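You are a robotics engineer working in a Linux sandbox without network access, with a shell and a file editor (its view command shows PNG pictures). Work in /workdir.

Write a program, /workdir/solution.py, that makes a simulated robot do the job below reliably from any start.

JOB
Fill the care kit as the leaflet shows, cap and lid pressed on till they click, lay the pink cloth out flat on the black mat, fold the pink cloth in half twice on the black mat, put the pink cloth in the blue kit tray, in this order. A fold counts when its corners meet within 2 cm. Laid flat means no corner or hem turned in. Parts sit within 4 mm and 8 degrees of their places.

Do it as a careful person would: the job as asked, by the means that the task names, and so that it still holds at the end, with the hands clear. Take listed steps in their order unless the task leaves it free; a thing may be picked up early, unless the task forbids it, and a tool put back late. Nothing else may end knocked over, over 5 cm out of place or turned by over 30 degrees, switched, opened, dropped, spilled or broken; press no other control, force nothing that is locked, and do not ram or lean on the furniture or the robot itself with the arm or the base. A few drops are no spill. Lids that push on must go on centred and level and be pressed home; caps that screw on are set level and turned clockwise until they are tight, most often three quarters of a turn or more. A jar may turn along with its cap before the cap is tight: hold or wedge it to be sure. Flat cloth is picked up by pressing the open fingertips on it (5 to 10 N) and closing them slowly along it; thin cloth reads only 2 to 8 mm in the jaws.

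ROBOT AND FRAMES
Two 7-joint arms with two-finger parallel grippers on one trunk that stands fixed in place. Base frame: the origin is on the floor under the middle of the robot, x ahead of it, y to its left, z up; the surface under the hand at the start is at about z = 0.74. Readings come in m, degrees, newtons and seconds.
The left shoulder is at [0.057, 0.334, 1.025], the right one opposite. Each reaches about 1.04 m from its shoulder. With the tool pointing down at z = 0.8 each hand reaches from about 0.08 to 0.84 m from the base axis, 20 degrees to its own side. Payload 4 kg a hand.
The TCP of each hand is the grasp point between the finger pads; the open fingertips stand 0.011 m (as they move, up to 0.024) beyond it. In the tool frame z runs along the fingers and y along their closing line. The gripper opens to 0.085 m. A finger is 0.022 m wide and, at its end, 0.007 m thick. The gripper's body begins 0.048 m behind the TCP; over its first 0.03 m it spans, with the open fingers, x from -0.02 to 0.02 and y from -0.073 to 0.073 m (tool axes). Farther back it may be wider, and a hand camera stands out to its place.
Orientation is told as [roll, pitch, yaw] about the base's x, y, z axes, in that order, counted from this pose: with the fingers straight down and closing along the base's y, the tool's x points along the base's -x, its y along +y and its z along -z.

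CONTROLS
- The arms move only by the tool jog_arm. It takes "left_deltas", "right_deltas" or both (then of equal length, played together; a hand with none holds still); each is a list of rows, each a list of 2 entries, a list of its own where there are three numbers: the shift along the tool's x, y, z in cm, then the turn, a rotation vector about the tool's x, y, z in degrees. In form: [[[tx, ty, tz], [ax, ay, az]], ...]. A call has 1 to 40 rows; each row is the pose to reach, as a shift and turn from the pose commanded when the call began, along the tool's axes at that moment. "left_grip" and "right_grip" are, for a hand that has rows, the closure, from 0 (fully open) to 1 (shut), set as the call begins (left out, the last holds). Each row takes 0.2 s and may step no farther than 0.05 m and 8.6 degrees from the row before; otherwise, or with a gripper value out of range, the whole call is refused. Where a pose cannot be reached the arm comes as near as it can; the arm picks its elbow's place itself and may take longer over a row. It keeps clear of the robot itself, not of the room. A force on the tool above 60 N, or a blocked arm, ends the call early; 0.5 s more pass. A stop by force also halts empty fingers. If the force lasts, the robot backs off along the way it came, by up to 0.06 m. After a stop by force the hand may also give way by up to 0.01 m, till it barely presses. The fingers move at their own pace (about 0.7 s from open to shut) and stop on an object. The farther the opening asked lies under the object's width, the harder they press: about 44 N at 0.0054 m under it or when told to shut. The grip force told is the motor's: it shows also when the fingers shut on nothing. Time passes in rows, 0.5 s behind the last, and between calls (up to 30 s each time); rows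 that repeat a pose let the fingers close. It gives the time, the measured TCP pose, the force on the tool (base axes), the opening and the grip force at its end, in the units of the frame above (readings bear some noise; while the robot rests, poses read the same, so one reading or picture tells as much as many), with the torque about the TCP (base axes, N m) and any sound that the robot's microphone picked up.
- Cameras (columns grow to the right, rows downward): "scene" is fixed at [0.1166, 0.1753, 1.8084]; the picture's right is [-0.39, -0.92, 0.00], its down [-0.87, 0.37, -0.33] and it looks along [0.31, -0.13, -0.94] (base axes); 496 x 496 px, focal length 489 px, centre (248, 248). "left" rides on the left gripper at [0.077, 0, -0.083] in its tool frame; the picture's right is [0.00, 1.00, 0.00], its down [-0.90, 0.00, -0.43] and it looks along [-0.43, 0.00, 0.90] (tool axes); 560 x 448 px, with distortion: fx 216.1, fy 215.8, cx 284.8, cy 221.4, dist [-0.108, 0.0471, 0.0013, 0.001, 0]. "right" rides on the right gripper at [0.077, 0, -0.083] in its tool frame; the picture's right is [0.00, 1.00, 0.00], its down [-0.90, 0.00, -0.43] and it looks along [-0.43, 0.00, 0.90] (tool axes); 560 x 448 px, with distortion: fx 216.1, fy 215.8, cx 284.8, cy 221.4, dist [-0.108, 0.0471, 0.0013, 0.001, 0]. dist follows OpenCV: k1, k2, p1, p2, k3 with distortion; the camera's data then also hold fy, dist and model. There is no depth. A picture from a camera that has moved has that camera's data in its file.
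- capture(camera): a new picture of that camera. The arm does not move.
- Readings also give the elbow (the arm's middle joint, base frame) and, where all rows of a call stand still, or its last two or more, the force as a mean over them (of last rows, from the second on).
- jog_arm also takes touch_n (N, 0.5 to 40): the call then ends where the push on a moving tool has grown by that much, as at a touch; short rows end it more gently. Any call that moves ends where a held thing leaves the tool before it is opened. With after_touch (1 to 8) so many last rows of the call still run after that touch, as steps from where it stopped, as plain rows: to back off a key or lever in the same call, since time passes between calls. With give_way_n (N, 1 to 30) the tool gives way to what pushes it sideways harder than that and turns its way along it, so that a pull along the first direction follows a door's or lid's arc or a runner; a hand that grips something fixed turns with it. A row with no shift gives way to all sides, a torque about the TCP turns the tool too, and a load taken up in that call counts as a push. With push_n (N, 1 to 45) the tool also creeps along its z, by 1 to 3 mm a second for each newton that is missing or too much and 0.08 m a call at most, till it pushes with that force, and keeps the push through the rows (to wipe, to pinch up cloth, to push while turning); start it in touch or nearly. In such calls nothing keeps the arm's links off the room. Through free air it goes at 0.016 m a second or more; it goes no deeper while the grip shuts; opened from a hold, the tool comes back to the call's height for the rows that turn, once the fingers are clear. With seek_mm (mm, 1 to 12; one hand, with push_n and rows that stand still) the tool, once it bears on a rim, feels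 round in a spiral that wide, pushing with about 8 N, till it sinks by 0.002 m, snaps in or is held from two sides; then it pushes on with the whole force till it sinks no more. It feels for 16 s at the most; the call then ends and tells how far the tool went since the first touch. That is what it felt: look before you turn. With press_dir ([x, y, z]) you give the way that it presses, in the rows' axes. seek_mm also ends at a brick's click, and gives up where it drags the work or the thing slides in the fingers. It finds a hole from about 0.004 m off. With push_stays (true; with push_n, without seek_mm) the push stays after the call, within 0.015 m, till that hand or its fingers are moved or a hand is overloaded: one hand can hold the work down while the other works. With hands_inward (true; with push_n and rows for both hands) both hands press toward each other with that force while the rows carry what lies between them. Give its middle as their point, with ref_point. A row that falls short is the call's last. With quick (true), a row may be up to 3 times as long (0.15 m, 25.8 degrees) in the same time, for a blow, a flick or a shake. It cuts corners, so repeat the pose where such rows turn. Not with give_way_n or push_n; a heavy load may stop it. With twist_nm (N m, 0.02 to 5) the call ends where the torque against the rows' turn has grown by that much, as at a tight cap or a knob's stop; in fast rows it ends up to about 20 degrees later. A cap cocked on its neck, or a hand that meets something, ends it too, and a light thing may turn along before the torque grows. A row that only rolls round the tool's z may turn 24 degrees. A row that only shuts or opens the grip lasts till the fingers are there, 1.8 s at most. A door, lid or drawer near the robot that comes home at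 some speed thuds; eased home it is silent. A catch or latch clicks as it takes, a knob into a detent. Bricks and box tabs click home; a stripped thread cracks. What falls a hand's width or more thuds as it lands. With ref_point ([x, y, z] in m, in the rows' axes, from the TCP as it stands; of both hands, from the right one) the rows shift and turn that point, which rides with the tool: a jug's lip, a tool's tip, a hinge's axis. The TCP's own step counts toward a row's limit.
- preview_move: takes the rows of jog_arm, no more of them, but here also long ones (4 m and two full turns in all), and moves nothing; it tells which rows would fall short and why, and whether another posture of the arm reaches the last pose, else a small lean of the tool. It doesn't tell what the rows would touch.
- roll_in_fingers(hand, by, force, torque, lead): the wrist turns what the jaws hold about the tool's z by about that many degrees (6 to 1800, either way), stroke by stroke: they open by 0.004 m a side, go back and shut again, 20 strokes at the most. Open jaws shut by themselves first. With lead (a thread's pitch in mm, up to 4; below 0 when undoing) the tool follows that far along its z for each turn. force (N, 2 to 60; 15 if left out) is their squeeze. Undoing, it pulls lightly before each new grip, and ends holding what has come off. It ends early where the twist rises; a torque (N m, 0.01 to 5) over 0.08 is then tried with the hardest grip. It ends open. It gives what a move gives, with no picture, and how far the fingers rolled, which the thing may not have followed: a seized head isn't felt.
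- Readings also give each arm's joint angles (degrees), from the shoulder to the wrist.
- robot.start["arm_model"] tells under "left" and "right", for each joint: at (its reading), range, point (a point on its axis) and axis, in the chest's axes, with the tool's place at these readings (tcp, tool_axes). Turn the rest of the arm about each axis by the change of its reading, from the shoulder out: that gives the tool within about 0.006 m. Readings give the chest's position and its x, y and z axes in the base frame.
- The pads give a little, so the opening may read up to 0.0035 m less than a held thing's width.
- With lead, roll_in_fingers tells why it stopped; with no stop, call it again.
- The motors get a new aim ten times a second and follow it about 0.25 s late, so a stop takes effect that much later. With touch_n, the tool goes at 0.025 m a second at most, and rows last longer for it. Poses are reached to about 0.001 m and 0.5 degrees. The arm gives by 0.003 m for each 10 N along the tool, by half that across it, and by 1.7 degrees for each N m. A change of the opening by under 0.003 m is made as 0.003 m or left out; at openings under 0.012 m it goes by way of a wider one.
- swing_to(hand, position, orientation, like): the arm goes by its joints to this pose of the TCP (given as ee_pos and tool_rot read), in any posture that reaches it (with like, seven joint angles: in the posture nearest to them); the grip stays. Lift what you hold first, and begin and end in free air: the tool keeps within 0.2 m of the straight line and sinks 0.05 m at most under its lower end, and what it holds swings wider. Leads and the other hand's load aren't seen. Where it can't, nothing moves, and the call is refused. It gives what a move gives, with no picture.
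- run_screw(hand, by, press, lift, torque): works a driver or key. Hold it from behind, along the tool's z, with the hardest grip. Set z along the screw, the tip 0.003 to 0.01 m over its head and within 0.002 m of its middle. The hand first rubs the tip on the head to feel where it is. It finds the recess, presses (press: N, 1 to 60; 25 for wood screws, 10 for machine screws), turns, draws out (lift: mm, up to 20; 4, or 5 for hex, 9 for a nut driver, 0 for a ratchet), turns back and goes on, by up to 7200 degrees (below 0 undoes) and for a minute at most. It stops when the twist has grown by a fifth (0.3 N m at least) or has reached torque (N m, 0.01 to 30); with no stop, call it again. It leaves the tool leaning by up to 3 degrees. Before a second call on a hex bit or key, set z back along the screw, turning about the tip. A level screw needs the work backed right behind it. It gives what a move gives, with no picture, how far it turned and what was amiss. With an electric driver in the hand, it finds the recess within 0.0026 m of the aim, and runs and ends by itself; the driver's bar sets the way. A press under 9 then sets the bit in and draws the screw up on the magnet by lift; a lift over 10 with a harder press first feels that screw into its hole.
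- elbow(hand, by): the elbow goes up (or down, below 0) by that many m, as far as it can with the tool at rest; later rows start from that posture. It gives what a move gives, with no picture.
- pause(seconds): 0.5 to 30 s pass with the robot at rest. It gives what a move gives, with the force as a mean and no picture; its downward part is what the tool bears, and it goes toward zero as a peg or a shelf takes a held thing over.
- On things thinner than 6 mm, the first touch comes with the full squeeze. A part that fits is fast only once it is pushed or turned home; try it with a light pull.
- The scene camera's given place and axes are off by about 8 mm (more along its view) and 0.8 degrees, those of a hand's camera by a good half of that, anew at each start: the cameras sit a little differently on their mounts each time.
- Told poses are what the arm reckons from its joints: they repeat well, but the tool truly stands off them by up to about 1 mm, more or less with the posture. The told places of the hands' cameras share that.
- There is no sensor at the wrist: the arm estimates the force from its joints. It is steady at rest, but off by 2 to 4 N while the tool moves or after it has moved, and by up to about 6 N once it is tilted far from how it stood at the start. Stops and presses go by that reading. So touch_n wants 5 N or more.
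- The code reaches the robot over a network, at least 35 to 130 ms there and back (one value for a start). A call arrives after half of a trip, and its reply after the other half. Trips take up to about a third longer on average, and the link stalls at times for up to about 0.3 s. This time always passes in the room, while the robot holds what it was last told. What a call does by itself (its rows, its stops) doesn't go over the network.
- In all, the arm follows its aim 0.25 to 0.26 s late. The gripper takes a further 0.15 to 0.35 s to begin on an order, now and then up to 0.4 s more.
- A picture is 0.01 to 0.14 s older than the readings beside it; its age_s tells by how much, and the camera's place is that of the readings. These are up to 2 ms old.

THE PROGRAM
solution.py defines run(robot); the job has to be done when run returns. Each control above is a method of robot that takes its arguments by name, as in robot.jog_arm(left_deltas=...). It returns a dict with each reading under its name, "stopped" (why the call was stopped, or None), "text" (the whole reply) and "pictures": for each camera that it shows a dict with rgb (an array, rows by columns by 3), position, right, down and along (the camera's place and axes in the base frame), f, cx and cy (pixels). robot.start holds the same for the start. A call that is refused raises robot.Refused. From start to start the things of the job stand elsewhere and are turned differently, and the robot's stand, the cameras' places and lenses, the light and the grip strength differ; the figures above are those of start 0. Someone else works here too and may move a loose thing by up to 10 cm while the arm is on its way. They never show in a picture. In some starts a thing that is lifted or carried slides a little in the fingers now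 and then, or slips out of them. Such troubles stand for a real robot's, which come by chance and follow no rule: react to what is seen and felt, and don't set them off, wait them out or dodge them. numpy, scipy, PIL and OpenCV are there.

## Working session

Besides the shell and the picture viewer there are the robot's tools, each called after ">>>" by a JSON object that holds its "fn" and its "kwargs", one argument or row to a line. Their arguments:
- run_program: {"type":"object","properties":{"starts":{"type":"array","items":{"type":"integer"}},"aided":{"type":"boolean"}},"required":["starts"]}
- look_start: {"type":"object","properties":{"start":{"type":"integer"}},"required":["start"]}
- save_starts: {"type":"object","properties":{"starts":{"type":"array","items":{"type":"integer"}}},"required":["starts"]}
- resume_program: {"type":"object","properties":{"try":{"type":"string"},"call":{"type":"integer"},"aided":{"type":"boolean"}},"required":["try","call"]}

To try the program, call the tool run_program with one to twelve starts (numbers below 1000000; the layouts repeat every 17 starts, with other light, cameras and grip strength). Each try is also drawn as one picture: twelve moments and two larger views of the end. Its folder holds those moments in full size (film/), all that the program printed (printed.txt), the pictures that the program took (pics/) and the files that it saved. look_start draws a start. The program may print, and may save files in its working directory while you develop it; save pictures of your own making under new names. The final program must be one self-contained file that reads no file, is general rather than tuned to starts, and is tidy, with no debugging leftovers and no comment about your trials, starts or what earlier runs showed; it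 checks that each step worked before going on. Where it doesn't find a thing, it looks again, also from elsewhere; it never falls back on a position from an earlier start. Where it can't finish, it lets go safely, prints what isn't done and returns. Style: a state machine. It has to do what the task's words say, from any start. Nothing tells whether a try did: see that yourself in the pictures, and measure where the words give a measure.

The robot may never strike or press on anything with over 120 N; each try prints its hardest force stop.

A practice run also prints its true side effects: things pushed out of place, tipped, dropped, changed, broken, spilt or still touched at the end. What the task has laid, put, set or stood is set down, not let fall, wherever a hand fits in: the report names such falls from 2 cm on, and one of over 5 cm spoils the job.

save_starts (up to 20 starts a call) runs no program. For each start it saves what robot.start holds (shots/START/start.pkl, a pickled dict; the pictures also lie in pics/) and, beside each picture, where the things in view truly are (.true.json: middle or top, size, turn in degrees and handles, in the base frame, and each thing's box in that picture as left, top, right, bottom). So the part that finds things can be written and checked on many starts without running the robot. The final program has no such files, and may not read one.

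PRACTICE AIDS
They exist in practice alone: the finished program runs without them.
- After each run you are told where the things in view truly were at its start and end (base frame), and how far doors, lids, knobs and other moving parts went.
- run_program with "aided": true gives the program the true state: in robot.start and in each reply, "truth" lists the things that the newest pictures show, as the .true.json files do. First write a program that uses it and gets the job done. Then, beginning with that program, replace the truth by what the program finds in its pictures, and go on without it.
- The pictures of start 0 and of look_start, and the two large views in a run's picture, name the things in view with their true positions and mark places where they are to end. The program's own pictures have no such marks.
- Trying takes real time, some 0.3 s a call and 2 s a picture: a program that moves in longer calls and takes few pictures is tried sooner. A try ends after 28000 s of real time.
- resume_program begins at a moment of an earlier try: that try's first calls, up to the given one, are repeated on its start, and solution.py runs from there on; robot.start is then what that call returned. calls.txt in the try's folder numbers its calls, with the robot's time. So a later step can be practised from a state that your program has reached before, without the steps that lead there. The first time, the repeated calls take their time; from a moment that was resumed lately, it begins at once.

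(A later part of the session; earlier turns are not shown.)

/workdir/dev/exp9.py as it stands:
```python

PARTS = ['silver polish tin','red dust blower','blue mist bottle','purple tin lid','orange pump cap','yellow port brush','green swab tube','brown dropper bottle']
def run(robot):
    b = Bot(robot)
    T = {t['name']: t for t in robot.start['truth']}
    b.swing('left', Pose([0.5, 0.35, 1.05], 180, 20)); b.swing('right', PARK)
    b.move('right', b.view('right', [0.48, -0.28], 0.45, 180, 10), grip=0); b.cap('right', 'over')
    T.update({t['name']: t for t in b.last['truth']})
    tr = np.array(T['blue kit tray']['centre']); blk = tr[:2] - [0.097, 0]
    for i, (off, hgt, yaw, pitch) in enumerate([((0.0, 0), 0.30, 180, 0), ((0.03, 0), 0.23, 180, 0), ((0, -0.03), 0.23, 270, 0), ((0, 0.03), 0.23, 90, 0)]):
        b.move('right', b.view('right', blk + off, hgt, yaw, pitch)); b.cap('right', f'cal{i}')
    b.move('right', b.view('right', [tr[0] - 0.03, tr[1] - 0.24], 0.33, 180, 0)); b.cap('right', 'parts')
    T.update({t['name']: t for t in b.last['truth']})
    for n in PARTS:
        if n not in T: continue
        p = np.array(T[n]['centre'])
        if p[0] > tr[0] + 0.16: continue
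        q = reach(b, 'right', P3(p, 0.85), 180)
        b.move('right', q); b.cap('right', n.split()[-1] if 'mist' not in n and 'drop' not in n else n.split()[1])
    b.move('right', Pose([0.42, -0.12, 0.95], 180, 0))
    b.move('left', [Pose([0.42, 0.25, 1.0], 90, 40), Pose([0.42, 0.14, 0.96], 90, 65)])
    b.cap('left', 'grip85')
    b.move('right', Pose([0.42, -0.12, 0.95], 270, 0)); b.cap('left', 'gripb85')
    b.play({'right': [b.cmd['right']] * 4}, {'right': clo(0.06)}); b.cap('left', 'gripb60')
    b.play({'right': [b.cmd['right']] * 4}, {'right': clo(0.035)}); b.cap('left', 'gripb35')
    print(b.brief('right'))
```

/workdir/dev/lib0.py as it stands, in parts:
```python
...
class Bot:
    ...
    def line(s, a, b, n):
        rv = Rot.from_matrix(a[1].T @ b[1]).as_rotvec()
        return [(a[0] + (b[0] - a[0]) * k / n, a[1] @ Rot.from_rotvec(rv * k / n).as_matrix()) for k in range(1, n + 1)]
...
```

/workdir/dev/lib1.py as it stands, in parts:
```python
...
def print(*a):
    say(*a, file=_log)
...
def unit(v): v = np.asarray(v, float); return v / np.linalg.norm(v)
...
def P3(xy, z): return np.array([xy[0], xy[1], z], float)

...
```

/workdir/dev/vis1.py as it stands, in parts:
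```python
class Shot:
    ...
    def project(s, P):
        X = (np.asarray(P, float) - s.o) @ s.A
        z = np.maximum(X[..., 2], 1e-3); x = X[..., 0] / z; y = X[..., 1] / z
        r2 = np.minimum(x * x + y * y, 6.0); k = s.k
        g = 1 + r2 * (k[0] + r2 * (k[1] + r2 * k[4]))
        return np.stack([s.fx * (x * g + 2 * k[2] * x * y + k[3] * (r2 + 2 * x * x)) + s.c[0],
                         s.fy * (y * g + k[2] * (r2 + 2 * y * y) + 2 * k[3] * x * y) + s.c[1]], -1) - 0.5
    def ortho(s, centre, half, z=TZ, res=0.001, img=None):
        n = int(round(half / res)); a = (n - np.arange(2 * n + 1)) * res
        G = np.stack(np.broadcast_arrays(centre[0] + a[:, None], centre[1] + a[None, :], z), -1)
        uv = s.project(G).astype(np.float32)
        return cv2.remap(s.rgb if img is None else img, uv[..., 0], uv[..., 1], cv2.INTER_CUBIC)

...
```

View /workdir/v/a.png

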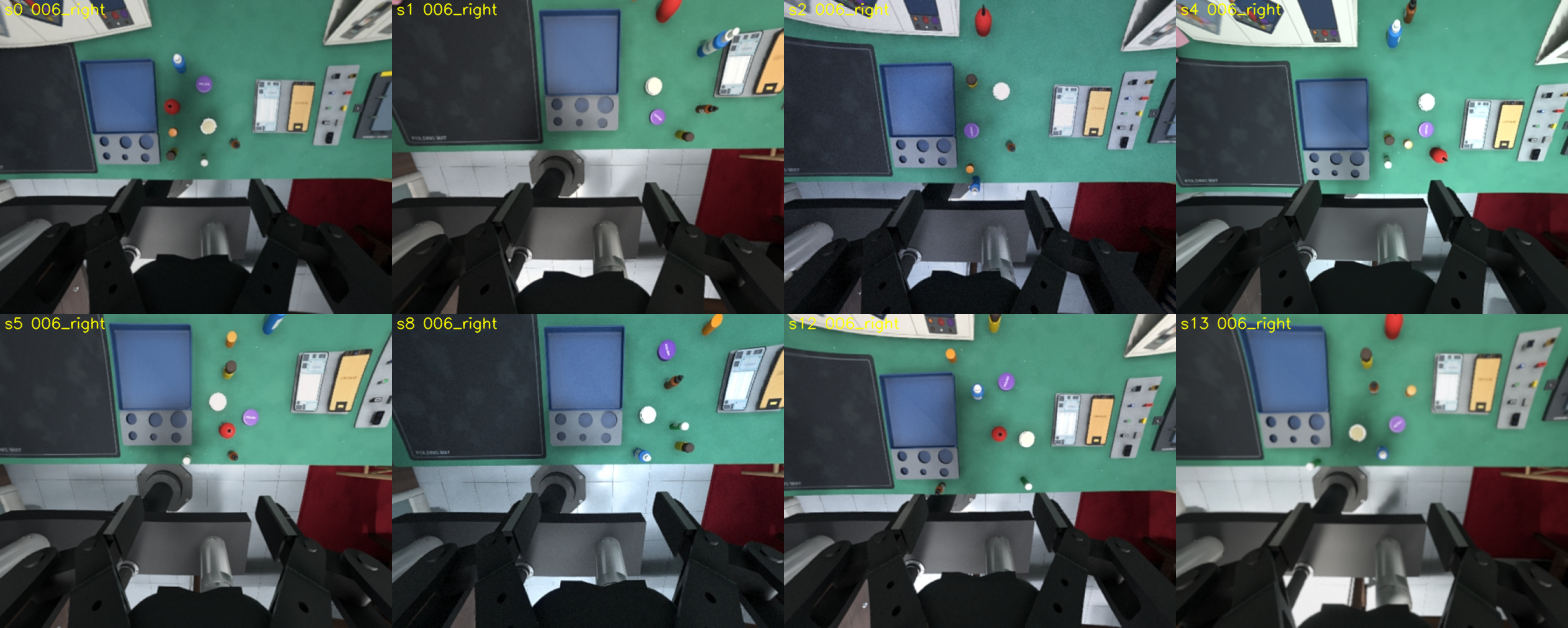

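View /workdir/v/m.png

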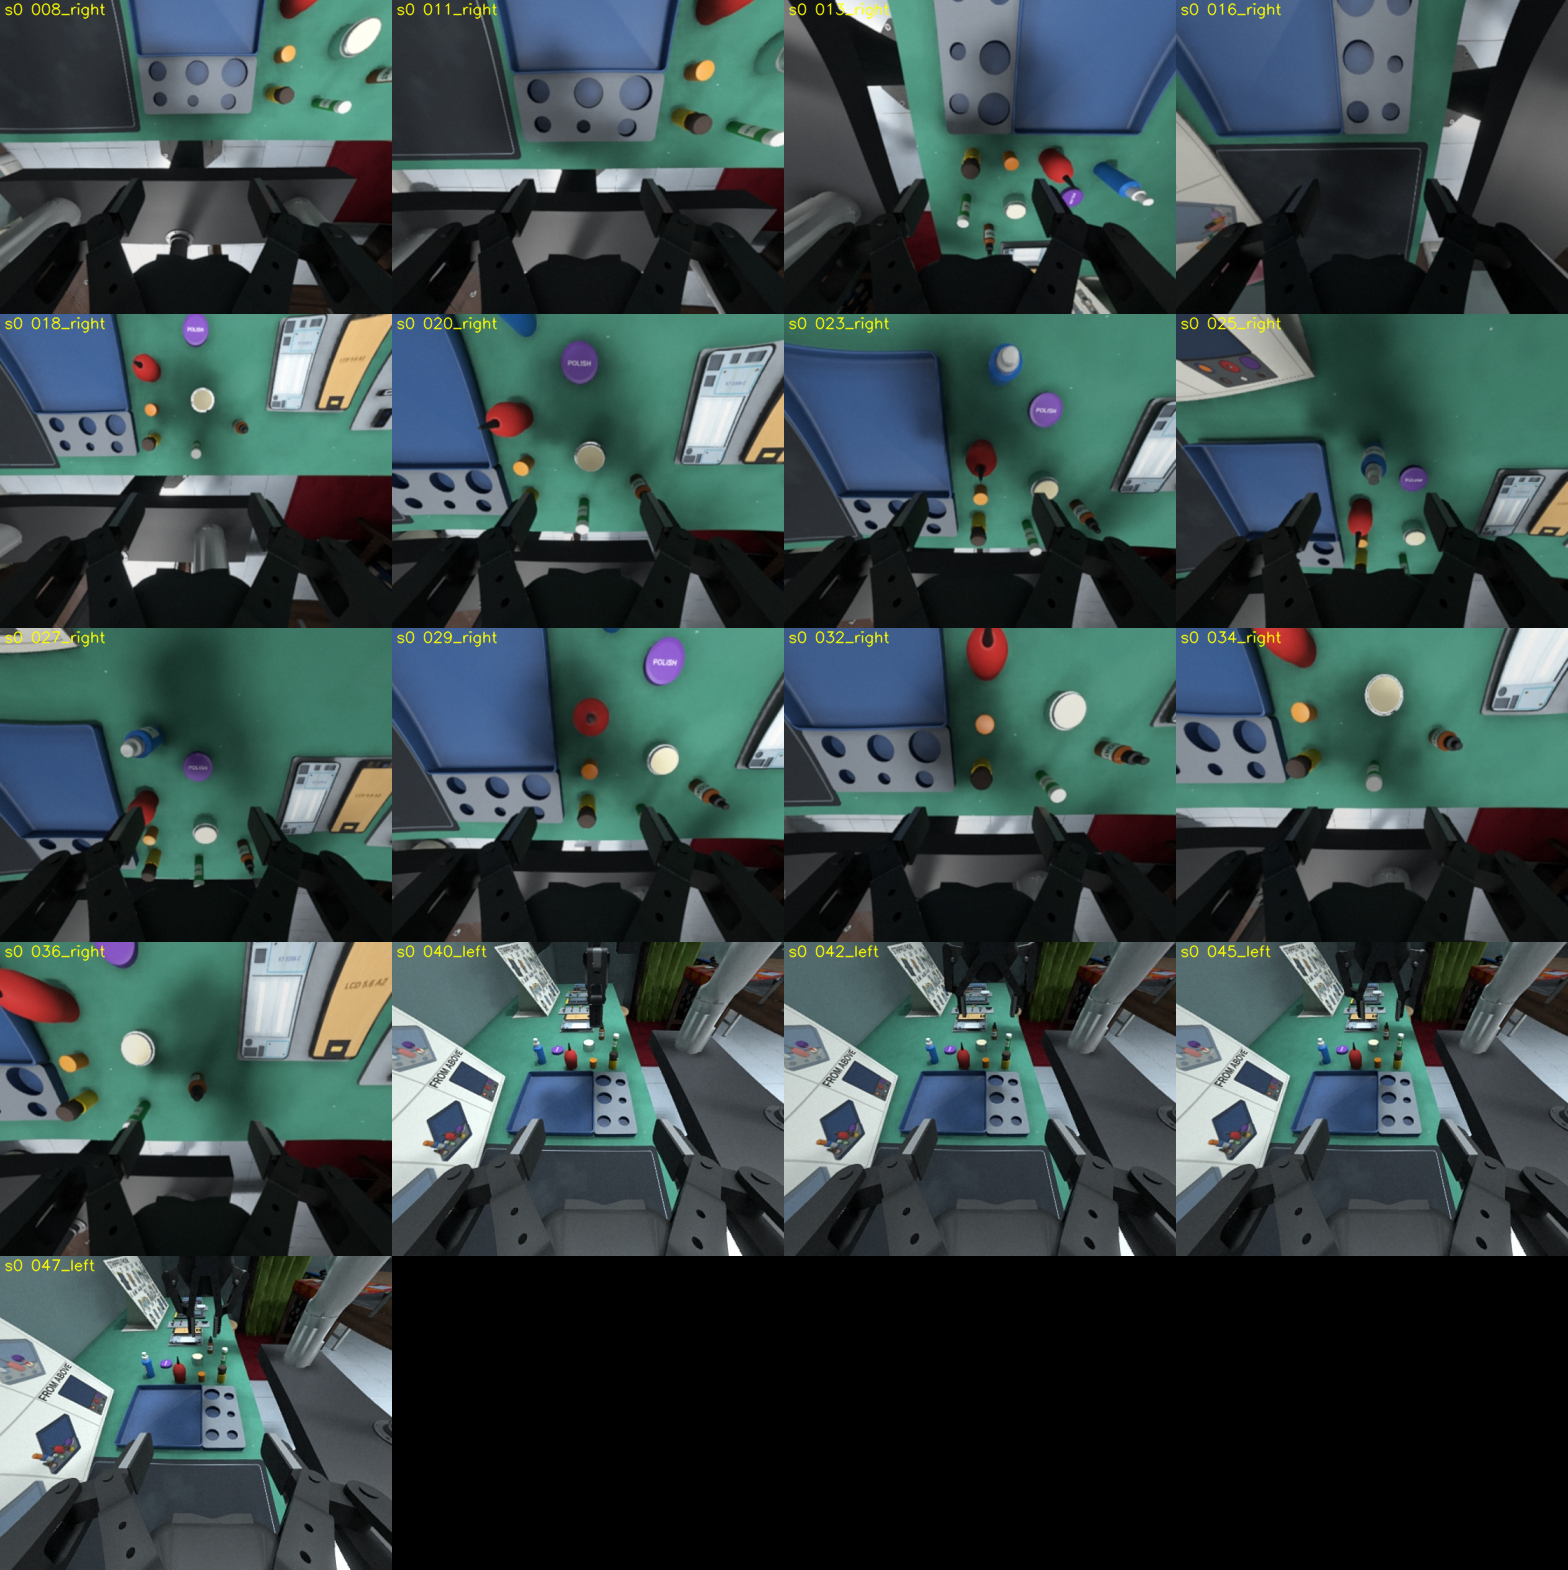

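```bash
cd /workdir; cat > dev/zoom.py <<'E'
import os; os.environ['OFFLINE']='1'
exec(open('/workdir/dev/lib1.py').read()); exec(open('/workdir/dev/vis1.py').read())
import glob
def load(run, tag):
    f = glob.glob(f'/workdir/runs/{run}/cap_*_{tag}.pkl')
    return pickle.load(open(f[0], 'rb')) if f else (None, None)
def grid(L, cols, name='/workdir/v/m.png'):
    L = list(L)
    while len(L) % cols: L.append(np.zeros_like(L[0]))
    cv2.imwrite(name, np.vstack([np.hstack(L[i:i + cols]) for i in range(0, len(L), cols)])[:, :, ::-1])
E
cat > /tmp/a.py <<'E'
exec(open('/workdir/dev/zoom.py').read())
L=[]
# side-unwrapped views of each part
names=['silver polish tin','red dust blower','blue mist bottle','purple tin lid','orange pump cap','yellow port brush','green swab tube','brown dropper bottle']
for n in names:
    cands=[]
    for f in glob.glob('/workdir/runs/027*/cap_*.pkl')+glob.glob('/workdir/runs/003*/cap_*.pkl'):
        p,t=pickle.load(open(f,'rb'))
        t={x['name']:x for x in t}
        if n not in t: continue
        s=Shot(p); c=np.array(t[n]['centre']); uv=s.project(c)
        if not(40<uv[0]<520 and 30<uv[1]<240): continue
        d=c-s.o; dist=np.linalg.norm(d); el=math.degrees(math.asin(-d[2]/dist))
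        cands.append((dist/math.cos(math.radians(el))**1.5,f,c,el))
    cands.sort(key=lambda a:a[0])
    for _,f,c,el in cands[:2]:
        s=Shot(pickle.load(open(f,'rb'))[0]); u=unit(np.cross([0,0,1],c-s.o))*-1
        a=np.linspace(-0.035,0.035,175); z=np.linspace(0.85,0.72,325)
        G=P3(c,0)+a[None,:,None]*u+z[:,None,None]*np.array([0,0,1])
        uv=s.project(G).astype(np.float32); im=cv2.remap(s.rgb,uv[...,0],uv[...,1],cv2.INTER_CUBIC)
        for k in range(0,11): cv2.line(im,(0,int((0.11-k*0.01)/0.0004)),(6,int((0.11-k*0.01)/0.0004)),(255,255,0))
        cv2.putText(im,f'{el:.0f}',(140,14),0,0.5,(255,255,0))
        L.append(im)
grid(L,8,'/workdir/v/a.png')
L=[]
for r in (0,1,2,13):
    p,t=load(f'027_start{r}','cal1'); tr=[x for x in t if x['name']=='blue kit tray'][0]['centre']
    im=Shot(p).ortho(np.array(tr[:2])-[0.097,0],0.11,0.764,0.0003)[170:-170]
    L.append(im)
grid(L,2)
E
python3 /tmp/a.py
```

```text
(no output)
```

View /workdir/v/a.png

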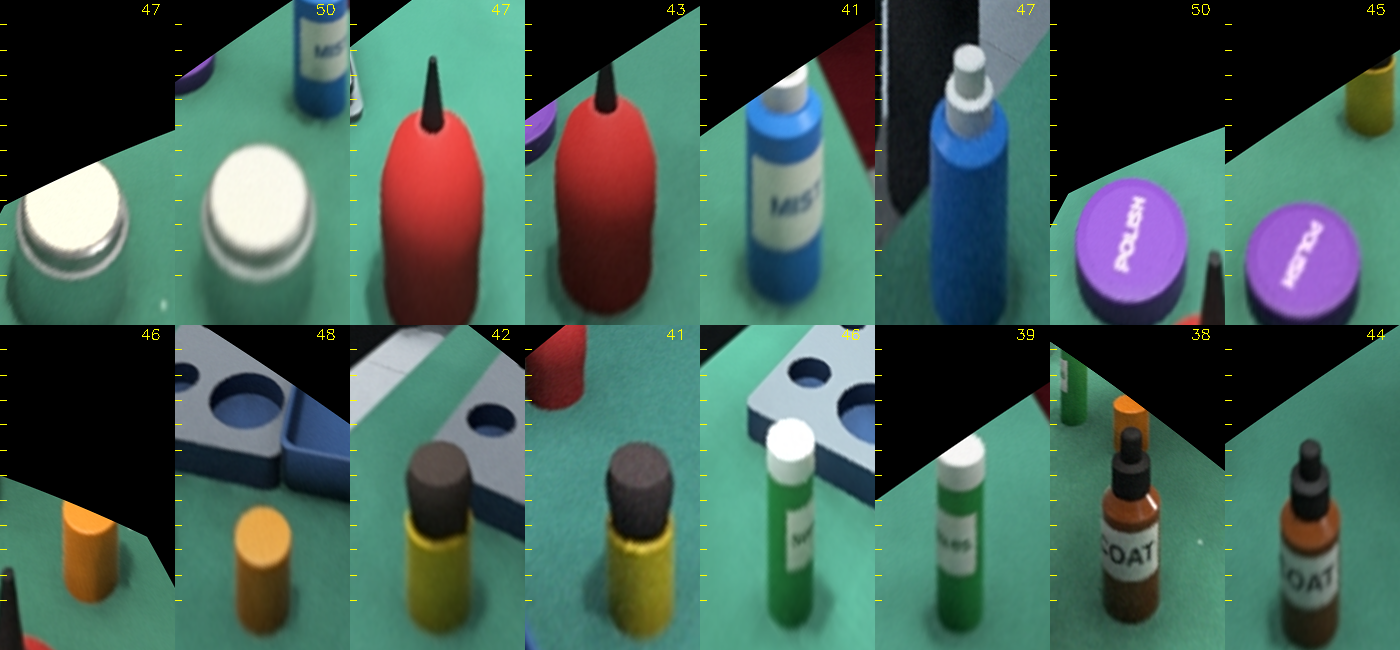

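View /workdir/v/m.png

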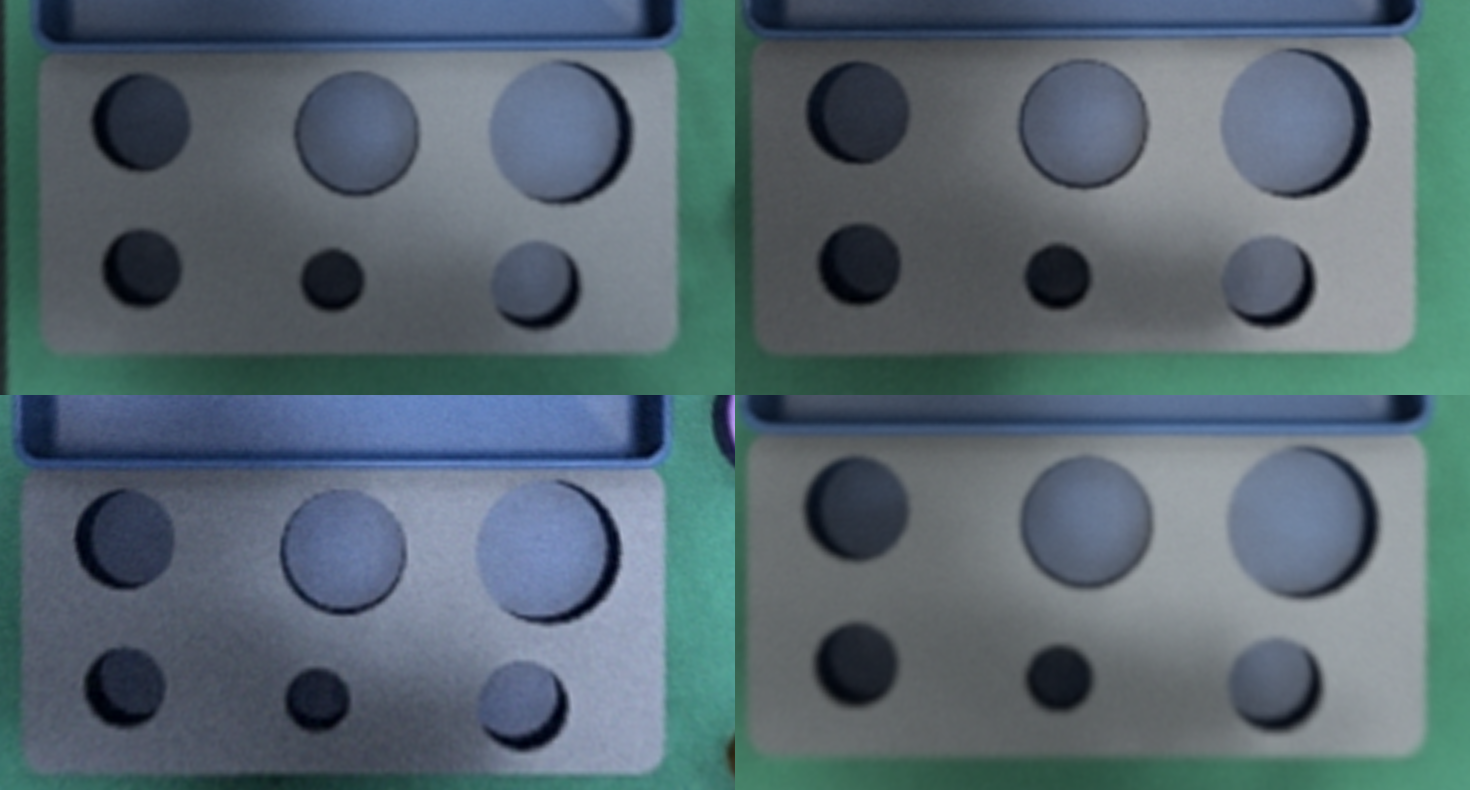

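```bash
cd /workdir; cat > /tmp/a.py <<'E'
exec(open('/workdir/dev/zoom.py').read())
from scipy.optimize import least_squares
from scipy.ndimage import map_coordinates, gaussian_filter1d
def aim(s, m):
    if not hasattr(s,'A0'): s.A0=s.A.copy(); s.o0=s.o.copy()
    s.A = s.A0 @ Rot.from_rotvec(m[:3]).as_matrix(); s.o = s.o0 + s.A0 @ m[3:]
def edges(s, img, P, N, span):
    t = np.arange(-span, span+1e-9, 0.0002)
    uv = s.project(P[:,None]+t[None,:,None]*N[:,None])
    v = map_coordinates(img, [uv[...,1], uv[...,0]], order=1, mode='nearest')
    g = gaussian_filter1d(v, 3.0, axis=1, order=1, mode='nearest')
    k = np.clip(g.argmax(1),1,len(t)-2); i=np.arange(len(P))
    a,b,c = g[i,k-1],g[i,k],g[i,k+1]
    d = t[k]+0.0002*np.clip(0.5*(a-c)/np.minimum(a-2*b+c,-1e-9),-1,1)
    q = s.project(P+d[:,None]*N)
    ok=(k>1)&(k<len(t)-2)&(q[:,0]>5)&(q[:,0]<555)&(q[:,1]>5)&(q[:,1]<250)
    return q, ok, b
# x,y rel. tray centre, r
PK=np.array([[-0.076,-0.060,0.0225],[-0.076,0.004,0.0192],[-0.073,0.071,0.015],[-0.123,-0.052,0.0138],[-0.121,0.011,0.01],[-0.118,0.071,0.012]])
th=np.linspace(0,2*np.pi,40,endpoint=False); N=np.tile(np.stack([np.cos(th),np.sin(th),0*th],1),(6,1))
def model(tr,pk,z):
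    c=np.repeat(pk,40,0); return np.c_[c[:,:2]+tr,np.full(240,z)]+N*c[:,2:]
def plane(s,uv,z):
    x=(uv+0.5-s.c)/[s.fx,s.fy]; x0=x.copy(); k=s.k
    for _ in range(12):
        r2=(x*x).sum(-1,keepdims=True); X,Y=x[...,:1],x[...,1:]
        x=(x0-np.concatenate([2*k[2]*X*Y+k[3]*(r2+2*X*X),k[2]*(r2+2*Y*Y)+2*k[3]*X*Y],-1))/(1+r2*(k[0]+r2*k[1]))
    return x
out=[]
for r in (0,1,2,4,5,8,12,13):
    S=[];
    for tag in ('cal0','cal1','cal2','cal3'):
        p,t=load(f'027_start{r}',tag); s=Shot(p); f=s.rgb.astype(np.float32); s.img=f[...,0]-0.65*f[...,2]; S.append(s)
    tr=np.array([x for x in t if x['name']=='blue kit tray'][0]['centre'][:2])
    x=np.r_[np.zeros(6),0.757,PK.ravel()]
    # coarse per-view shift
    for it,span in enumerate((0.004,0.003,0.002,0.002)):
        obs=[]
        for s in S:
            aim(s,x[:6]); P=model(tr,x[7:].reshape(6,3),x[6])
            if it==0:
                best=max(((np.minimum(map_coordinates(s.img,s.project(P+[dx,dy,0]+N*0.002).T[::-1],order=1)-map_coordinates(s.img,s.project(P+[dx,dy,0]-N*0.002).T[::-1],order=1),30).sum(),dx,dy) for dx in np.arange(-0.014,0.0141,0.002) for dy in np.arange(-0.014,0.0141,0.002)))
                P=P+[best[1],best[2],0]
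            q,ok,g=edges(s,s.img,P,N,span); obs.append((plane(s,q,0),ok))
        def res(x):
            R=[]
            P=model(tr,x[7:].reshape(6,3),x[6])
            for s,(q,ok) in zip(S,obs):
                aim(s,x[:6]); d=np.c_[q,np.ones(len(q))]@s.A.T; X=s.o+d*((x[6]-s.o[2])/d[:,2:])
                c=np.repeat(x[7:].reshape(6,3),40,0)
                R.append(((np.linalg.norm(X[:,:2]-c[:,:2]-tr,axis=1)-c[:,2])*1000)[ok])
            return np.r_[np.concatenate(R),x[:3]/0.007*1,x[3:6]/0.005*1]
        o=least_squares(res,x,loss='soft_l1',f_scale=0.3,x_scale=0.001); x=o.x
    print(r,'rot',np.degrees(x[:3]).round(2),'t',(x[3:6]*1000).round(1),'z',x[6].round(4),'rms',np.median(np.abs(o.fun)).round(3), (x[7:].reshape(6,3)[:,:2].mean(0)*1000).round(1))
    out.append(x[6:])
out=np.array(out); print(out[:,0].mean()); pk=out[:,1:].reshape(-1,6,3)*1000; print(pk.mean(0).round(2)); print((pk-pk.mean(1,keepdims=True)*[1,1,0]).std(0).round(2))
E
python3 /tmp/a.py
```

```text
0 rot [-0.13 -0.36  0.3 ] t [3.3 0.9 0.3] z 0.7545 rms 0.123 [-101.8    4.8]
1 rot [-0.58  0.13  0.04] t [3.  1.2 1.3] z 0.7601 rms 0.121 [-101.2    6.2]
2 rot [ 0.19 -0.08 -0.01] t [ 8.7 -8.2 -0.8] z 0.7526 rms 0.144 [-99.4   3.2]
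4 rot [-0.08 -0.7   0.46] t [1.8 2.3 0.6] z 0.7587 rms 0.114 [-101.7    5. ]
5 rot [-0.04  0.05 -0.18] t [-0.7  5.2  0.6] z 0.7655 rms 0.102 [-102.9    4.8]
8 rot [ 0.31 -0.15  0.55] t [-3.6  8.   0.1] z 0.7669 rms 0.12 [-100.6    5.2]
12 rot [ 0.35 -0.26  1.15] t [3.7 3.5 1. ] z 0.7548 rms 0.129 [-102.1    3.7]
13 rot [0.02 0.08 0.16] t [3.2 2.  0.6] z 0.7662 rms 0.13 [-100.     5.1]
0.7599075722984332
[[ -79.45  -63.19   22.47]
 [ -79.23    0.71   19.65]
 [ -75.04   68.59   15.47]
 [-127.36  -55.07   14.  ]
 [-125.25    8.86   10.04]
 [-121.01   68.72   12.42]]
[[0.39 0.42 0.12]
 [0.14 0.15 0.12]
 [0.41 0.42 0.09]
 [0.36 0.39 0.07]
 [0.16 0.14 0.08]
 [0.37 0.41 0.09]]
```

```bash
cd /workdir; python3 - <<'E'
import pickle, numpy as np
for s in range(17):
    d=pickle.load(open(f'shots/{s}/start.pkl','rb')); m=d['arm_model']['right']
    print(s,d['chest position'],np.round(d['chest axes'][0],3),m['point'][0],m['point'][1],d['right_ee_pos'],d['right_tool_rot'],d['left_ee_pos'],d['left_tool_rot'])
print(d.keys()); print(m); print(d['arm_model']['left']['axis']); print({k:v for k,v in d['pictures']['right'].items() if k!='rgb'})
E
grep -h swing runs/027_start0/log.txt | cut -c1-260; tail -1 runs/027_start0/log.txt
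```

```text
0 [-0.0001, 0.0, 1.0248] [1. 0. 0.] [0.06, -0.33, -0.1284] [0.0587, -0.3352, 0.0] [0.5068, -0.1957, 1.0096] [0.0, 0.0, 0.0] [0.4721, 0.2697, 1.0664] [0.0, 0.0, 0.0]
1 [0.0002, 0.0001, 1.0248] [1. 0. 0.] [0.06, -0.33, -0.1284] [0.0564, -0.334, 0.0] [0.3052, -0.7381, 0.994] [0.0, 0.0, 0.0] [0.3755, 0.0237, 1.0034] [0.0, 0.0, 0.1]
2 [0.0001, 0.0, 1.0249] [1. 0. 0.] [0.06, -0.33, -0.1284] [0.0567, -0.3342, 0.0] [0.4705, -0.2718, 1.0551] [-0.1, -0.1, 0.1] [0.5029, 0.2053, 0.9925] [0.0, 0.1, 0.0]
3 [0.0, 0.0, 1.0248] [1. 0. 0.] [0.06, -0.33, -0.1284] [0.057, -0.3345, 0.0] [0.4793, -0.257, 1.0599] [0.0, -0.1, 0.0] [0.4784, 0.2586, 1.0295] [0.1, 0.0, 0.1]
4 [-0.0001, -0.0001, 1.0248] [1. 0. 0.] [0.06, -0.33, -0.1284] [0.0568, -0.3343, 0.0] [0.4708, -0.2717, 1.079] [0.0, 0.0, 0.1] [0.4473, 0.1062, 1.0536] [0.0, 0.0, -0.1]
5 [0.0002, -0.0001, 1.0249] [1. 0. 0.] [0.06, -0.33, -0.1284] [0.0575, -0.3347, 0.0] [0.4874, -0.2404, 1.0693] [0.1, -0.1, 0.0] [0.5351, 0.0935, 0.9805] [0.0, 0.0, 0.0]
6 [0.0001, -0.0, 1.0249] [1. 0. 0.] [0.06, -0.33, -0.1284] [0.063, -0.3345, 0.0] [0.5254, -0.3456, 1.0225] [0.0, 0.0, 0.0] [0.4408, 0.1302, 1.0698] [-0.1, 0.0, 0.0]
7 [-0.0002, -0.0001, 1.0248] [1. 0. 0.] [0.06, -0.33, -0.1284] [0.0578, -0.3349, 0.0] [0.4926, -0.23, 1.0037] [0.0, -0.1, 0.0] [0.4992, 0.214, 0.978] [0.0, 0.0, 0.0]
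8 [-0.0001, 0.0001, 1.0249] [1. 0. 0.] [0.06, -0.33, -0.1284] [0.0624, -0.3348, 0.0] [0.4455, -0.4422, 1.073] [-0.1, 0.0, 0.0] [0.3763, 0.0037, 0.9786] [-0.1, 0.1, 0.1]
9 [0.0001, 0.0, 1.0249] [1. 0. 0.] [0.06, -0.33, -0.1284] [0.0565, -0.3341, 0.0] [0.4664, -0.2793, 1.0187] [0.0, 0.0, 0.0] [0.509, 0.1903, 1.0481] [0.0, 0.0, 0.0]
10 [-0.0001, 0.0004, 1.0248] [1. 0. 0.] [0.06, -0.33, -0.1284] [0.0613, -0.3352, 0.0] [0.5648, -0.4547, 0.987] [0.0, 0.0, 0.1] [0.4494, 0.0979, 1.0545] [0.0, 0.0, 0.0]
11 [-0.0, 0.0001, 1.0249] [1. 0. 0.] [0.06, -0.33, -0.1284] [0.0597, -0.3354, 0.0] [0.4354, -0.1484, 1.0714] [0.0, 0.0, 0.1] [0.5197, 0.1597, 1.0024] [0.0, 0.0, 0.1]
12 [0.0, 0.0001, 1.0249] [1. 0. 0.] [0.06, -0.33, -0.1284] [0.0586, -0.3352, 0.0] [0.5046, -0.2033, 1.0023] [0.0, -0.1, 0.0] [0.4422, 0.1257, 1.0413] [0.0, 0.0, 0.1]
13 [0.0, 0.0, 1.0248] [1. 0. 0.] [0.06, -0.33, -0.1284] [0.0573, -0.3346, 0.0] [0.4853, -0.2446, 1.0373] [0.0, 0.0, 0.0] [0.4808, 0.2532, 1.0152] [0.0, 0.0, 0.0]
14 [0.0002, 0.0002, 1.0249] [1. 0. 0.] [0.06, -0.33, -0.1284] [0.0572, -0.3346, 0.0] [0.505, -0.2823, 1.028] [-0.1, -0.1, 0.0] [0.4369, 0.1442, 1.0859] [0.0, -0.1, -0.1]
15 [-0.0001, -0.0001, 1.0248] [1. 0. 0.] [0.06, -0.33, -0.1284] [0.0629, -0.3346, 0.0] [0.4924, -0.3767, 1.054] [0.0, 0.0, -0.2] [0.4524, 0.0822, 1.0823] [0.0, 0.0, 0.0]
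16 [-0.0001, -0.0, 1.025] [1. 0. 0.] [0.06, -0.33, -0.1284] [0.0619, -0.335, 0.0] [0.4279, -0.438, 1.0885] [0.0, 0.0, 0.0] [0.3751, -0.0271, 1.029] [0.0, 0.0, 0.0]
dict_keys(['stopped', 'text', 'time_s', 'left_ee_pos', 'left_tool_rot', 'left_force', 'left_moment', 'left_gripper_width', 'left_gripper_force', 'left_joint angles', 'left_elbow', 'right_ee_pos', 'right_tool_rot', 'right_force', 'right_moment', 'right_gripper_width', 'right_gripper_force', 'right_joint angles', 'right_elbow', 'chest position', 'chest axes', 'pictures', 'arm_model'])
{'at': [20.33, 11.46, 46.21, 88.95, -8.32, 83.17, -153.77], 'range': [[-175.0, 175.0], [-126.0, 126.0], [-175.0, 175.0], [2.0, 145.0], [-175.0, 175.0], [-117.0, 117.0], [-175.0, 175.0]], 'point': [[0.06, -0.33, -0.1284], [0.0619, -0.335, 0.0], [0.1033, -0.3265, 0.2062], [0.1451, -0.3063, 0.4115], [0.3333, -0.3923, 0.3856], [0.4277, -0.4387, 0.373], [0.4277, -0.4385, 0.2055]], 'axis': [[0.0, 0.0, 1.0], [-0.3474, 0.9377, 0.0], [-0.1862, -0.069, -0.9801], [0.423, 0.8947, -0.1434], [-0.89, 0.4399, 0.1195], [0.4431, 0.8965, 0.0003], [0.0003, -0.0005, 1.0]], 'slides': [False, False, False, False, False, False, False], 'tcp': [0.4277, -0.4384, 0.0635], 'tool_axes': [[-1.0, 0.0012, 0.0003], [0.0012, 1.0, 0.0005], [-0.0003, 0.0005, -1.0]]}
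[[0.0, 0.0, -1.0], [0.7215, 0.6924, 0.0], [0.2816, -0.2935, 0.9135], [0.7583, 0.6514, -0.0245], [0.6306, -0.7425, -0.226], [0.7622, 0.6473, 0.0], [-0.0003, 0.0004, -1.0]]
{'position': array([ 0.3519, -0.4383,  1.1713]), 'right': array([1.e-04, 1.e+00, 1.e-04]), 'down': array([ 9.032e-01, -2.000e-04,  4.291e-01]), 'along': array([ 0.4291,  0.    , -0.9032]), 'f': 216.1, 'cx': 284.8, 'cy': 221.4, 'fy': 215.8, 'dist': array([-0.108 ,  0.0471,  0.0013,  0.001 ,  0.    ]), 'model': 'radial', 'age_s': 0.05}
  swing left [ -4.   5.  -0. 104.  -2.  51.   4.] 0.0 t=8.0 wall=10 p=[0.4997, 0.3499, 1.0499] rot=[0.1, 19.9, -179.9] F=[-1.3, 0.1, -2.8] w=0.0851 gf=0.1 q=[ -8.   5.  -5. 104.  -1.  51.   4.] 
  swing right [-24.  -5.   0. 114. -16.  57.  51.] 0.0 t=13.4 wall=17 p=[0.4008, -0.4, 1.0504] rot=[0.1, 20.0, -159.9] F=[1.0, -0.1, -0.6] w=0.0851 gf=0.1 q=[-23.  -5.   1. 114. -16.  57.  51.] 
t=55.9 wall=95 p=[0.4198, -0.1196, 0.9501] rot=[0.2, 0.1, -89.9] F=[0.0, 0.3, 1.4] w=0.0353 gf=0.1 q=[-14.  42. -76.  99.  43.  74.  19.] 
```

```bash
mkdir -p /workdir/src; cd /workdir; cat > src/00_head.py <<'E'
"""Fills the care kit, then lays the pink cloth flat, folds it twice and puts it in the tray.

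The job is a state machine (class Job). Every state looks before it acts and looks again
afterwards; what it sees decides which state comes next. Lengths are in m, angles in degrees.
"""
import itertools
import math
from dataclasses import dataclass, replace

import cv2
import numpy as np
from scipy.ndimage import gaussian_filter1d, map_coordinates
from scipy.optimize import least_squares
from scipy.spatial.transform import Rotation

TABLE = 0.74
UP = np.array([0.0, 0.0, 1.0])
SHOULDER = {'left': np.array([0.06, 0.33, 1.025]), 'right': np.array([0.06, -0.33, 1.025])}
CAMERA_ON_TOOL = np.array([0.077, 0.0, -0.083])
FULL_OPENING = 0.085


# ---------------------------------------------------------------------------- geometry

def norm(v):
    return np.linalg.norm(v, axis=-1)


def unit(v):
    return v / norm(v)[..., None]


def bearing(v):
    return math.degrees(math.atan2(v[1], v[0]))


def towards(angle):
    return np.array([math.cos(math.radians(angle)), math.sin(math.radians(angle)), 0.0])


def wrap(angle):
    return (angle + 180) % 360 - 180


def at(point, z):
    return np.array([point[0], point[1], z], float)


def spin(angle):
    c, s, _ = towards(angle)
    return np.array([[c, -s, 0], [s, c, 0], [0, 0, 1]])


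def ring(count):
    """Level unit vectors all the way round."""
    return np.array([towards(360 * k / count) for k in range(count)])


def grid(half, step):
    """Level offsets that cover a square."""
    ticks = np.arange(-half, half + step / 2, step)
    return np.array([(x, y, 0.0) for x in ticks for y in ticks])


def ramp(value, zero, one):
    """0 at zero, 1 at one, a straight line between them."""
    return np.clip((value - zero) / (one - zero), 0, 1)


@dataclass(frozen=True, eq=False)
class Place:
    """Where a flat thing lies and how it is turned."""
    origin: np.ndarray
    turn: float = 0.0

    def world(self, local):
        return self.origin + np.asarray(local) @ spin(self.turn).T

    def local(self, point):
        return (point - self.origin) @ spin(self.turn)
E
cat > src/20_view.py <<'E'


# ---------------------------------------------------------------------------- pictures

TABLE_COLOUR = np.array([70.0, 135.0, 108.0])
FINGER_ROW = 250  # the hand's own fingers show below this row


class View:
    """A hand camera's picture. mount (a turn and a shift) corrects the camera's told place."""

    def __init__(self, picture, mount):
        self.rgb = picture['rgb'].astype(np.float32)
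        self.told_origin = np.array(picture['position'], float)
        self.told_axes = Rotation.from_matrix(
            np.array([picture['right'], picture['down'], picture['along']]).T).as_matrix()
        self.focal = np.array([picture['f'], picture.get('fy', picture['f'])])
        self.centre = np.array([picture['cx'], picture['cy']]) - 0.5
        self.dist = np.array(picture.get('dist', np.zeros(5)), float)
        self.remount(mount)
        self.colours = sort_colours(self.rgb)

    def remount(self, mount):
        self.axes = self.told_axes @ Rotation.from_rotvec(mount[:3]).as_matrix()
        self.origin = self.told_origin + self.told_axes @ mount[3:]

    def project(self, points):
        local = (points - self.origin) @ self.axes
        depth = np.maximum(local[..., 2], 1e-3)
        x, y = local[..., 0] / depth, local[..., 1] / depth
        k1, k2, p1, p2, k3 = self.dist
        r2 = np.minimum(x * x + y * y, 6.0)
        gain = 1 + r2 * (k1 + r2 * (k2 + r2 * k3))
        bent = np.stack([x * gain + 2 * p1 * x * y + p2 * (r2 + 2 * x * x),
                         y * gain + 2 * p2 * x * y + p1 * (r2 + 2 * y * y)], -1)
        return bent * self.focal + self.centre

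    def shows(self, points):
        u, v = np.moveaxis(self.project(points), -1, 0)
        return (u > 2) & (u < self.rgb.shape[1] - 3) & (v > 2) & (v < FINGER_ROW)

    def sample(self, image, points):
        pixels = np.moveaxis(self.project(points)[..., ::-1], -1, 0)
        return map_coordinates(image, pixels, order=1, mode='nearest')

    def edges(self, image, points, normals, span):
        """For each point: how far along its normal the image rises most steeply, and by how much."""
        step = 0.0002
        offsets = np.arange(-span - 0.002, span + 0.002, step)
        profile = self.sample(image, points[:, None] + offsets[:, None] * normals[:, None])
        slope = gaussian_filter1d(profile, 3.0, axis=1, order=1, mode='nearest')
        peak = slope[:, 10:-10].argmax(1) + 10
        before, top, after = (slope[np.arange(len(points)), peak + k] for k in (-1, 0, 1))
        fine = np.clip(0.5 * (before - after) / np.minimum(before - 2 * top + after, -1e-9), -1, 1)
        clear = (top >= before) & (top >= after) & self.shows(points)
        return offsets[peak] + step * fine, top * clear
E
cat > /workdir/dev/off.py <<'E'
import glob, json, pickle, os, sys, time
_src = ''.join(open(f).read() for f in sorted(glob.glob('/workdir/src/*.py')))
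exec(compile(_src, '/workdir/v/built.py', 'exec')); open('/workdir/v/built.py', 'w').write(_src)
def load(run, tag):
    f = glob.glob(f'/workdir/runs/{run}/cap_*_{tag}.pkl')
    return pickle.load(open(f[0], 'rb')) if f else (None, None)
def sheet(L, cols, name='/workdir/v/m.png'):
    L = [np.clip(x, 0, 255).astype(np.uint8) for x in L]
    L = [np.dstack([x] * 3) if x.ndim == 2 else x for x in L]
    while len(L) % cols: L.append(np.zeros_like(L[0]))
    cv2.imwrite(name, np.vstack([np.hstack(L[i:i + cols]) for i in range(0, len(L), cols)])[:, :, ::-1])
NAMES = dict(tin='silver polish tin', blower='red dust blower', mist='blue mist bottle', lid='purple tin lid', cap='orange pump cap', brush='yellow port brush', swab='green swab tube', dropper='brown dropper bottle')
E
cat > /tmp/a.py <<'E'
exec(open('/workdir/dev/off.py').read())
def sort_colours(rgb): return None
M={0:[-0.13,-0.36,0.3,3.3,0.9,0.3],1:[-0.58,0.13,0.04,3,1.2,1.3],2:[0.19,-0.08,-0.01,8.7,-8.2,-0.8],4:[-0.08,-0.7,0.46,1.8,2.3,0.6],5:[-0.04,0.05,-0.18,-0.7,5.2,0.6],8:[0.31,-0.15,0.55,-3.6,8,0.1],12:[0.35,-0.26,1.15,3.7,3.5,1],13:[0.02,0.08,0.16,3.2,2,0.6]}
Z={0:.7545,1:.7601,2:.7526,4:.7587,5:.7655,8:.7669,12:.7548,13:.7662}
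S={'tin top':('tin',.03,.012,1),'red':('blower',.045,.017,0),'redlow':('blower',.02,.019,0),'blue':('mist',.054,.015,0),'bluelow':('mist',.01,.015,0),'mistlabel':('mist',.035,.015,0),'pump':('mist',.089,.002,1),'purple':('lid',.011,.017,1),'orange top':('cap',.028,.006,1),'orange':('cap',.016,.011,0),'yellow':('brush',.02,.013,0),'bristle':('brush',.06,.006,1),'green':('swab',.048,.009,0),'greenlow':('swab',.012,.009,0),'swabcap':('swab',.066,.004,1),'brown':('dropper',.04,.011,0),'brownlow':('dropper',.006,.012,0),'black':('dropper',.052,.007,0)}
D={k:[] for k in list(S)+['table','tray','block','mat']}
for r in M:
    m=np.r_[np.radians(M[r][:3]),np.array(M[r][3:])/1000]; m[3:]+=(Z[r]-0.76)*np.array([0,-0.43,0.9])
    for f in sorted(glob.glob(f'/workdir/runs/027_start{r}/cap*.pkl')):
        if 'grip' in f: continue
        p,t=pickle.load(open(f,'rb')); v=View(p,m); t={x['name']:x for x in t}
        up=v.rgb[:250].reshape(-1,3); g=up[(up[:,1]>1.3*up[:,0])&(up[:,1]>0.95*up[:,2])&(up[:,1]>50)]
        tb=np.median(g,0)
        if 'over' in f or 'parts' in f: print(r,tb, (tb/tb[1]).round(2))
        im=cv2.GaussianBlur(v.rgb,(0,0),0.7)*(TABLE_COLOUR/tb)
        def add(k,P):
            P=P[v.shows(P)]
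            if len(P): D[k].append(np.stack([v.sample(im[...,c],P) for c in range(3)],1))
        D['table'].append((g*(TABLE_COLOUR/tb))[::500])
        for k,(n,z,rad,top) in S.items():
            if NAMES[n] not in t: continue
            c=at(t[NAMES[n]]['centre'],TABLE+z); N=ring(16); P=c+N*rad
            if not top: P=P[(N*unit(v.origin-P)).sum(1)>0.35]
            add(k,P)
        if 'blue kit tray' in t:
            c=at(t['blue kit tray']['centre'],0.744); add('tray',c+[0.047,0,0]+grid(0.08,0.04)); add('block',c+[-0.102,0,0.016]+grid(0.08,0.02)*[0,1,0]); add('mat',c+[0,0.25,-0.004]+grid(0.1,0.05))
for k,L in D.items():
    a=np.concatenate(L); h=cv2.cvtColor((a/255).astype(np.float32)[None],cv2.COLOR_RGB2HSV)[0]
    if 'red' in k: h[:,0]=wrap(h[:,0])
    q=lambda x,n: ' '.join(f'{y:.{n}f}' for y in np.percentile(x,[2,10,50,90,98]))
    print(f'{k:11s} {len(a):5d} H {q(h[:,0],0):22s} S {q(h[:,1],2)}  V {q(h[:,2],2)}')
E
python3 /tmp/a.py
```

```text
0 [ 65. 126. 106.] [0.52 1.   0.84]
0 [ 75. 141. 121.] [0.53 1.   0.86]
1 [ 82. 148. 122.] [0.55 1.   0.82]
1 [ 78. 142. 116.] [0.55 1.   0.82]
2 [ 74. 142. 132.] [0.52 1.   0.93]
2 [ 82. 153. 143.] [0.54 1.   0.93]
4 [ 86. 167. 142.] [0.51 1.   0.85]
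4 [104. 196. 168.] [0.53 1.   0.86]
5 [ 84. 154. 132.] [0.55 1.   0.86]
5 [ 83. 153. 131.] [0.54 1.   0.86]
8 [ 76. 152. 133.] [0.5  1.   0.88]
8 [ 66. 132. 116.] [0.5  1.   0.88]
12 [ 77. 144. 122.] [0.53 1.   0.85]
12 [ 75. 139. 118.] [0.54 1.   0.85]
13 [ 79. 146. 119.] [0.54 1.   0.82]
13 [ 86. 157. 129.] [0.55 1.   0.82]
tin top       925 H 44 51 60 95 114        S 0.05 0.07 0.16 0.25 0.26  V 0.52 0.65 0.85 0.94 0.98
red            82 H 2 2 3 4 4              S 0.73 0.74 0.76 0.77 0.78  V 0.39 0.47 0.56 0.67 0.73
redlow        101 H 3 4 7 10 41            S 0.30 0.63 0.70 0.74 0.76  V 0.14 0.16 0.20 0.36 0.45
blue           92 H 161 170 206 209 210    S 0.13 0.23 0.72 0.82 0.85  V 0.27 0.30 0.39 0.57 0.62
bluelow       107 H 188 197 202 207 208    S 0.65 0.72 0.80 0.87 0.89  V 0.14 0.17 0.26 0.43 0.49
mistlabel     106 H 121 143 190 207 209    S 0.10 0.16 0.42 0.83 0.85  V 0.21 0.27 0.35 0.56 0.69
pump          375 H 46 50 87 137 159       S 0.04 0.05 0.07 0.10 0.13  V 0.34 0.40 0.81 0.98 1.04
purple        859 H 261 263 267 269 271    S 0.30 0.35 0.45 0.52 0.54  V 0.36 0.45 0.67 0.74 0.78
orange top    723 H 26 27 35 49 58         S 0.22 0.41 0.65 0.80 0.85  V 0.52 0.61 0.81 1.00 1.19
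orange        109 H 32 33 39 48 88         S 0.42 0.55 0.72 0.83 0.84  V 0.16 0.20 0.29 0.52 0.57
yellow        108 H 55 58 69 75 94         S 0.47 0.65 0.73 0.78 0.81  V 0.20 0.25 0.31 0.45 0.52
bristle       629 H 25 29 34 43 69         S 0.15 0.18 0.21 0.24 0.26  V 0.10 0.14 0.30 0.35 0.37
green         116 H 118 130 138 143 147    S 0.14 0.30 0.57 0.72 0.74  V 0.24 0.27 0.34 0.45 0.54
greenlow      126 H 135 136 140 146 153    S 0.49 0.61 0.74 0.81 0.84  V 0.14 0.16 0.23 0.35 0.44
swabcap       541 H 44 57 85 145 154       S 0.04 0.05 0.07 0.10 0.13  V 0.50 0.62 0.80 0.94 1.00
brown          93 H 24 26 31 56 83         S 0.15 0.26 0.59 0.68 0.71  V 0.13 0.19 0.27 0.42 0.47
brownlow      117 H 41 52 124 149 152      S 0.29 0.32 0.39 0.49 0.55  V 0.10 0.12 0.18 0.33 0.38
black         105 H 23 25 77 152 182       S 0.06 0.11 0.26 0.59 0.72  V 0.05 0.05 0.08 0.17 0.23
table       13808 H 152 153 155 157 158    S 0.39 0.46 0.48 0.50 0.52  V 0.25 0.34 0.53 0.59 0.62
tray         1326 H 209 211 213 215 216    S 0.37 0.41 0.49 0.55 0.57  V 0.33 0.44 0.53 0.60 0.71
block        5076 H 166 170 179 190 205    S 0.07 0.08 0.09 0.12 0.20  V 0.27 0.35 0.54 0.60 0.71
mat           443 H 179 184 191 202 206    S 0.12 0.12 0.14 0.17 0.18  V 0.12 0.16 0.18 0.21 0.23
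```

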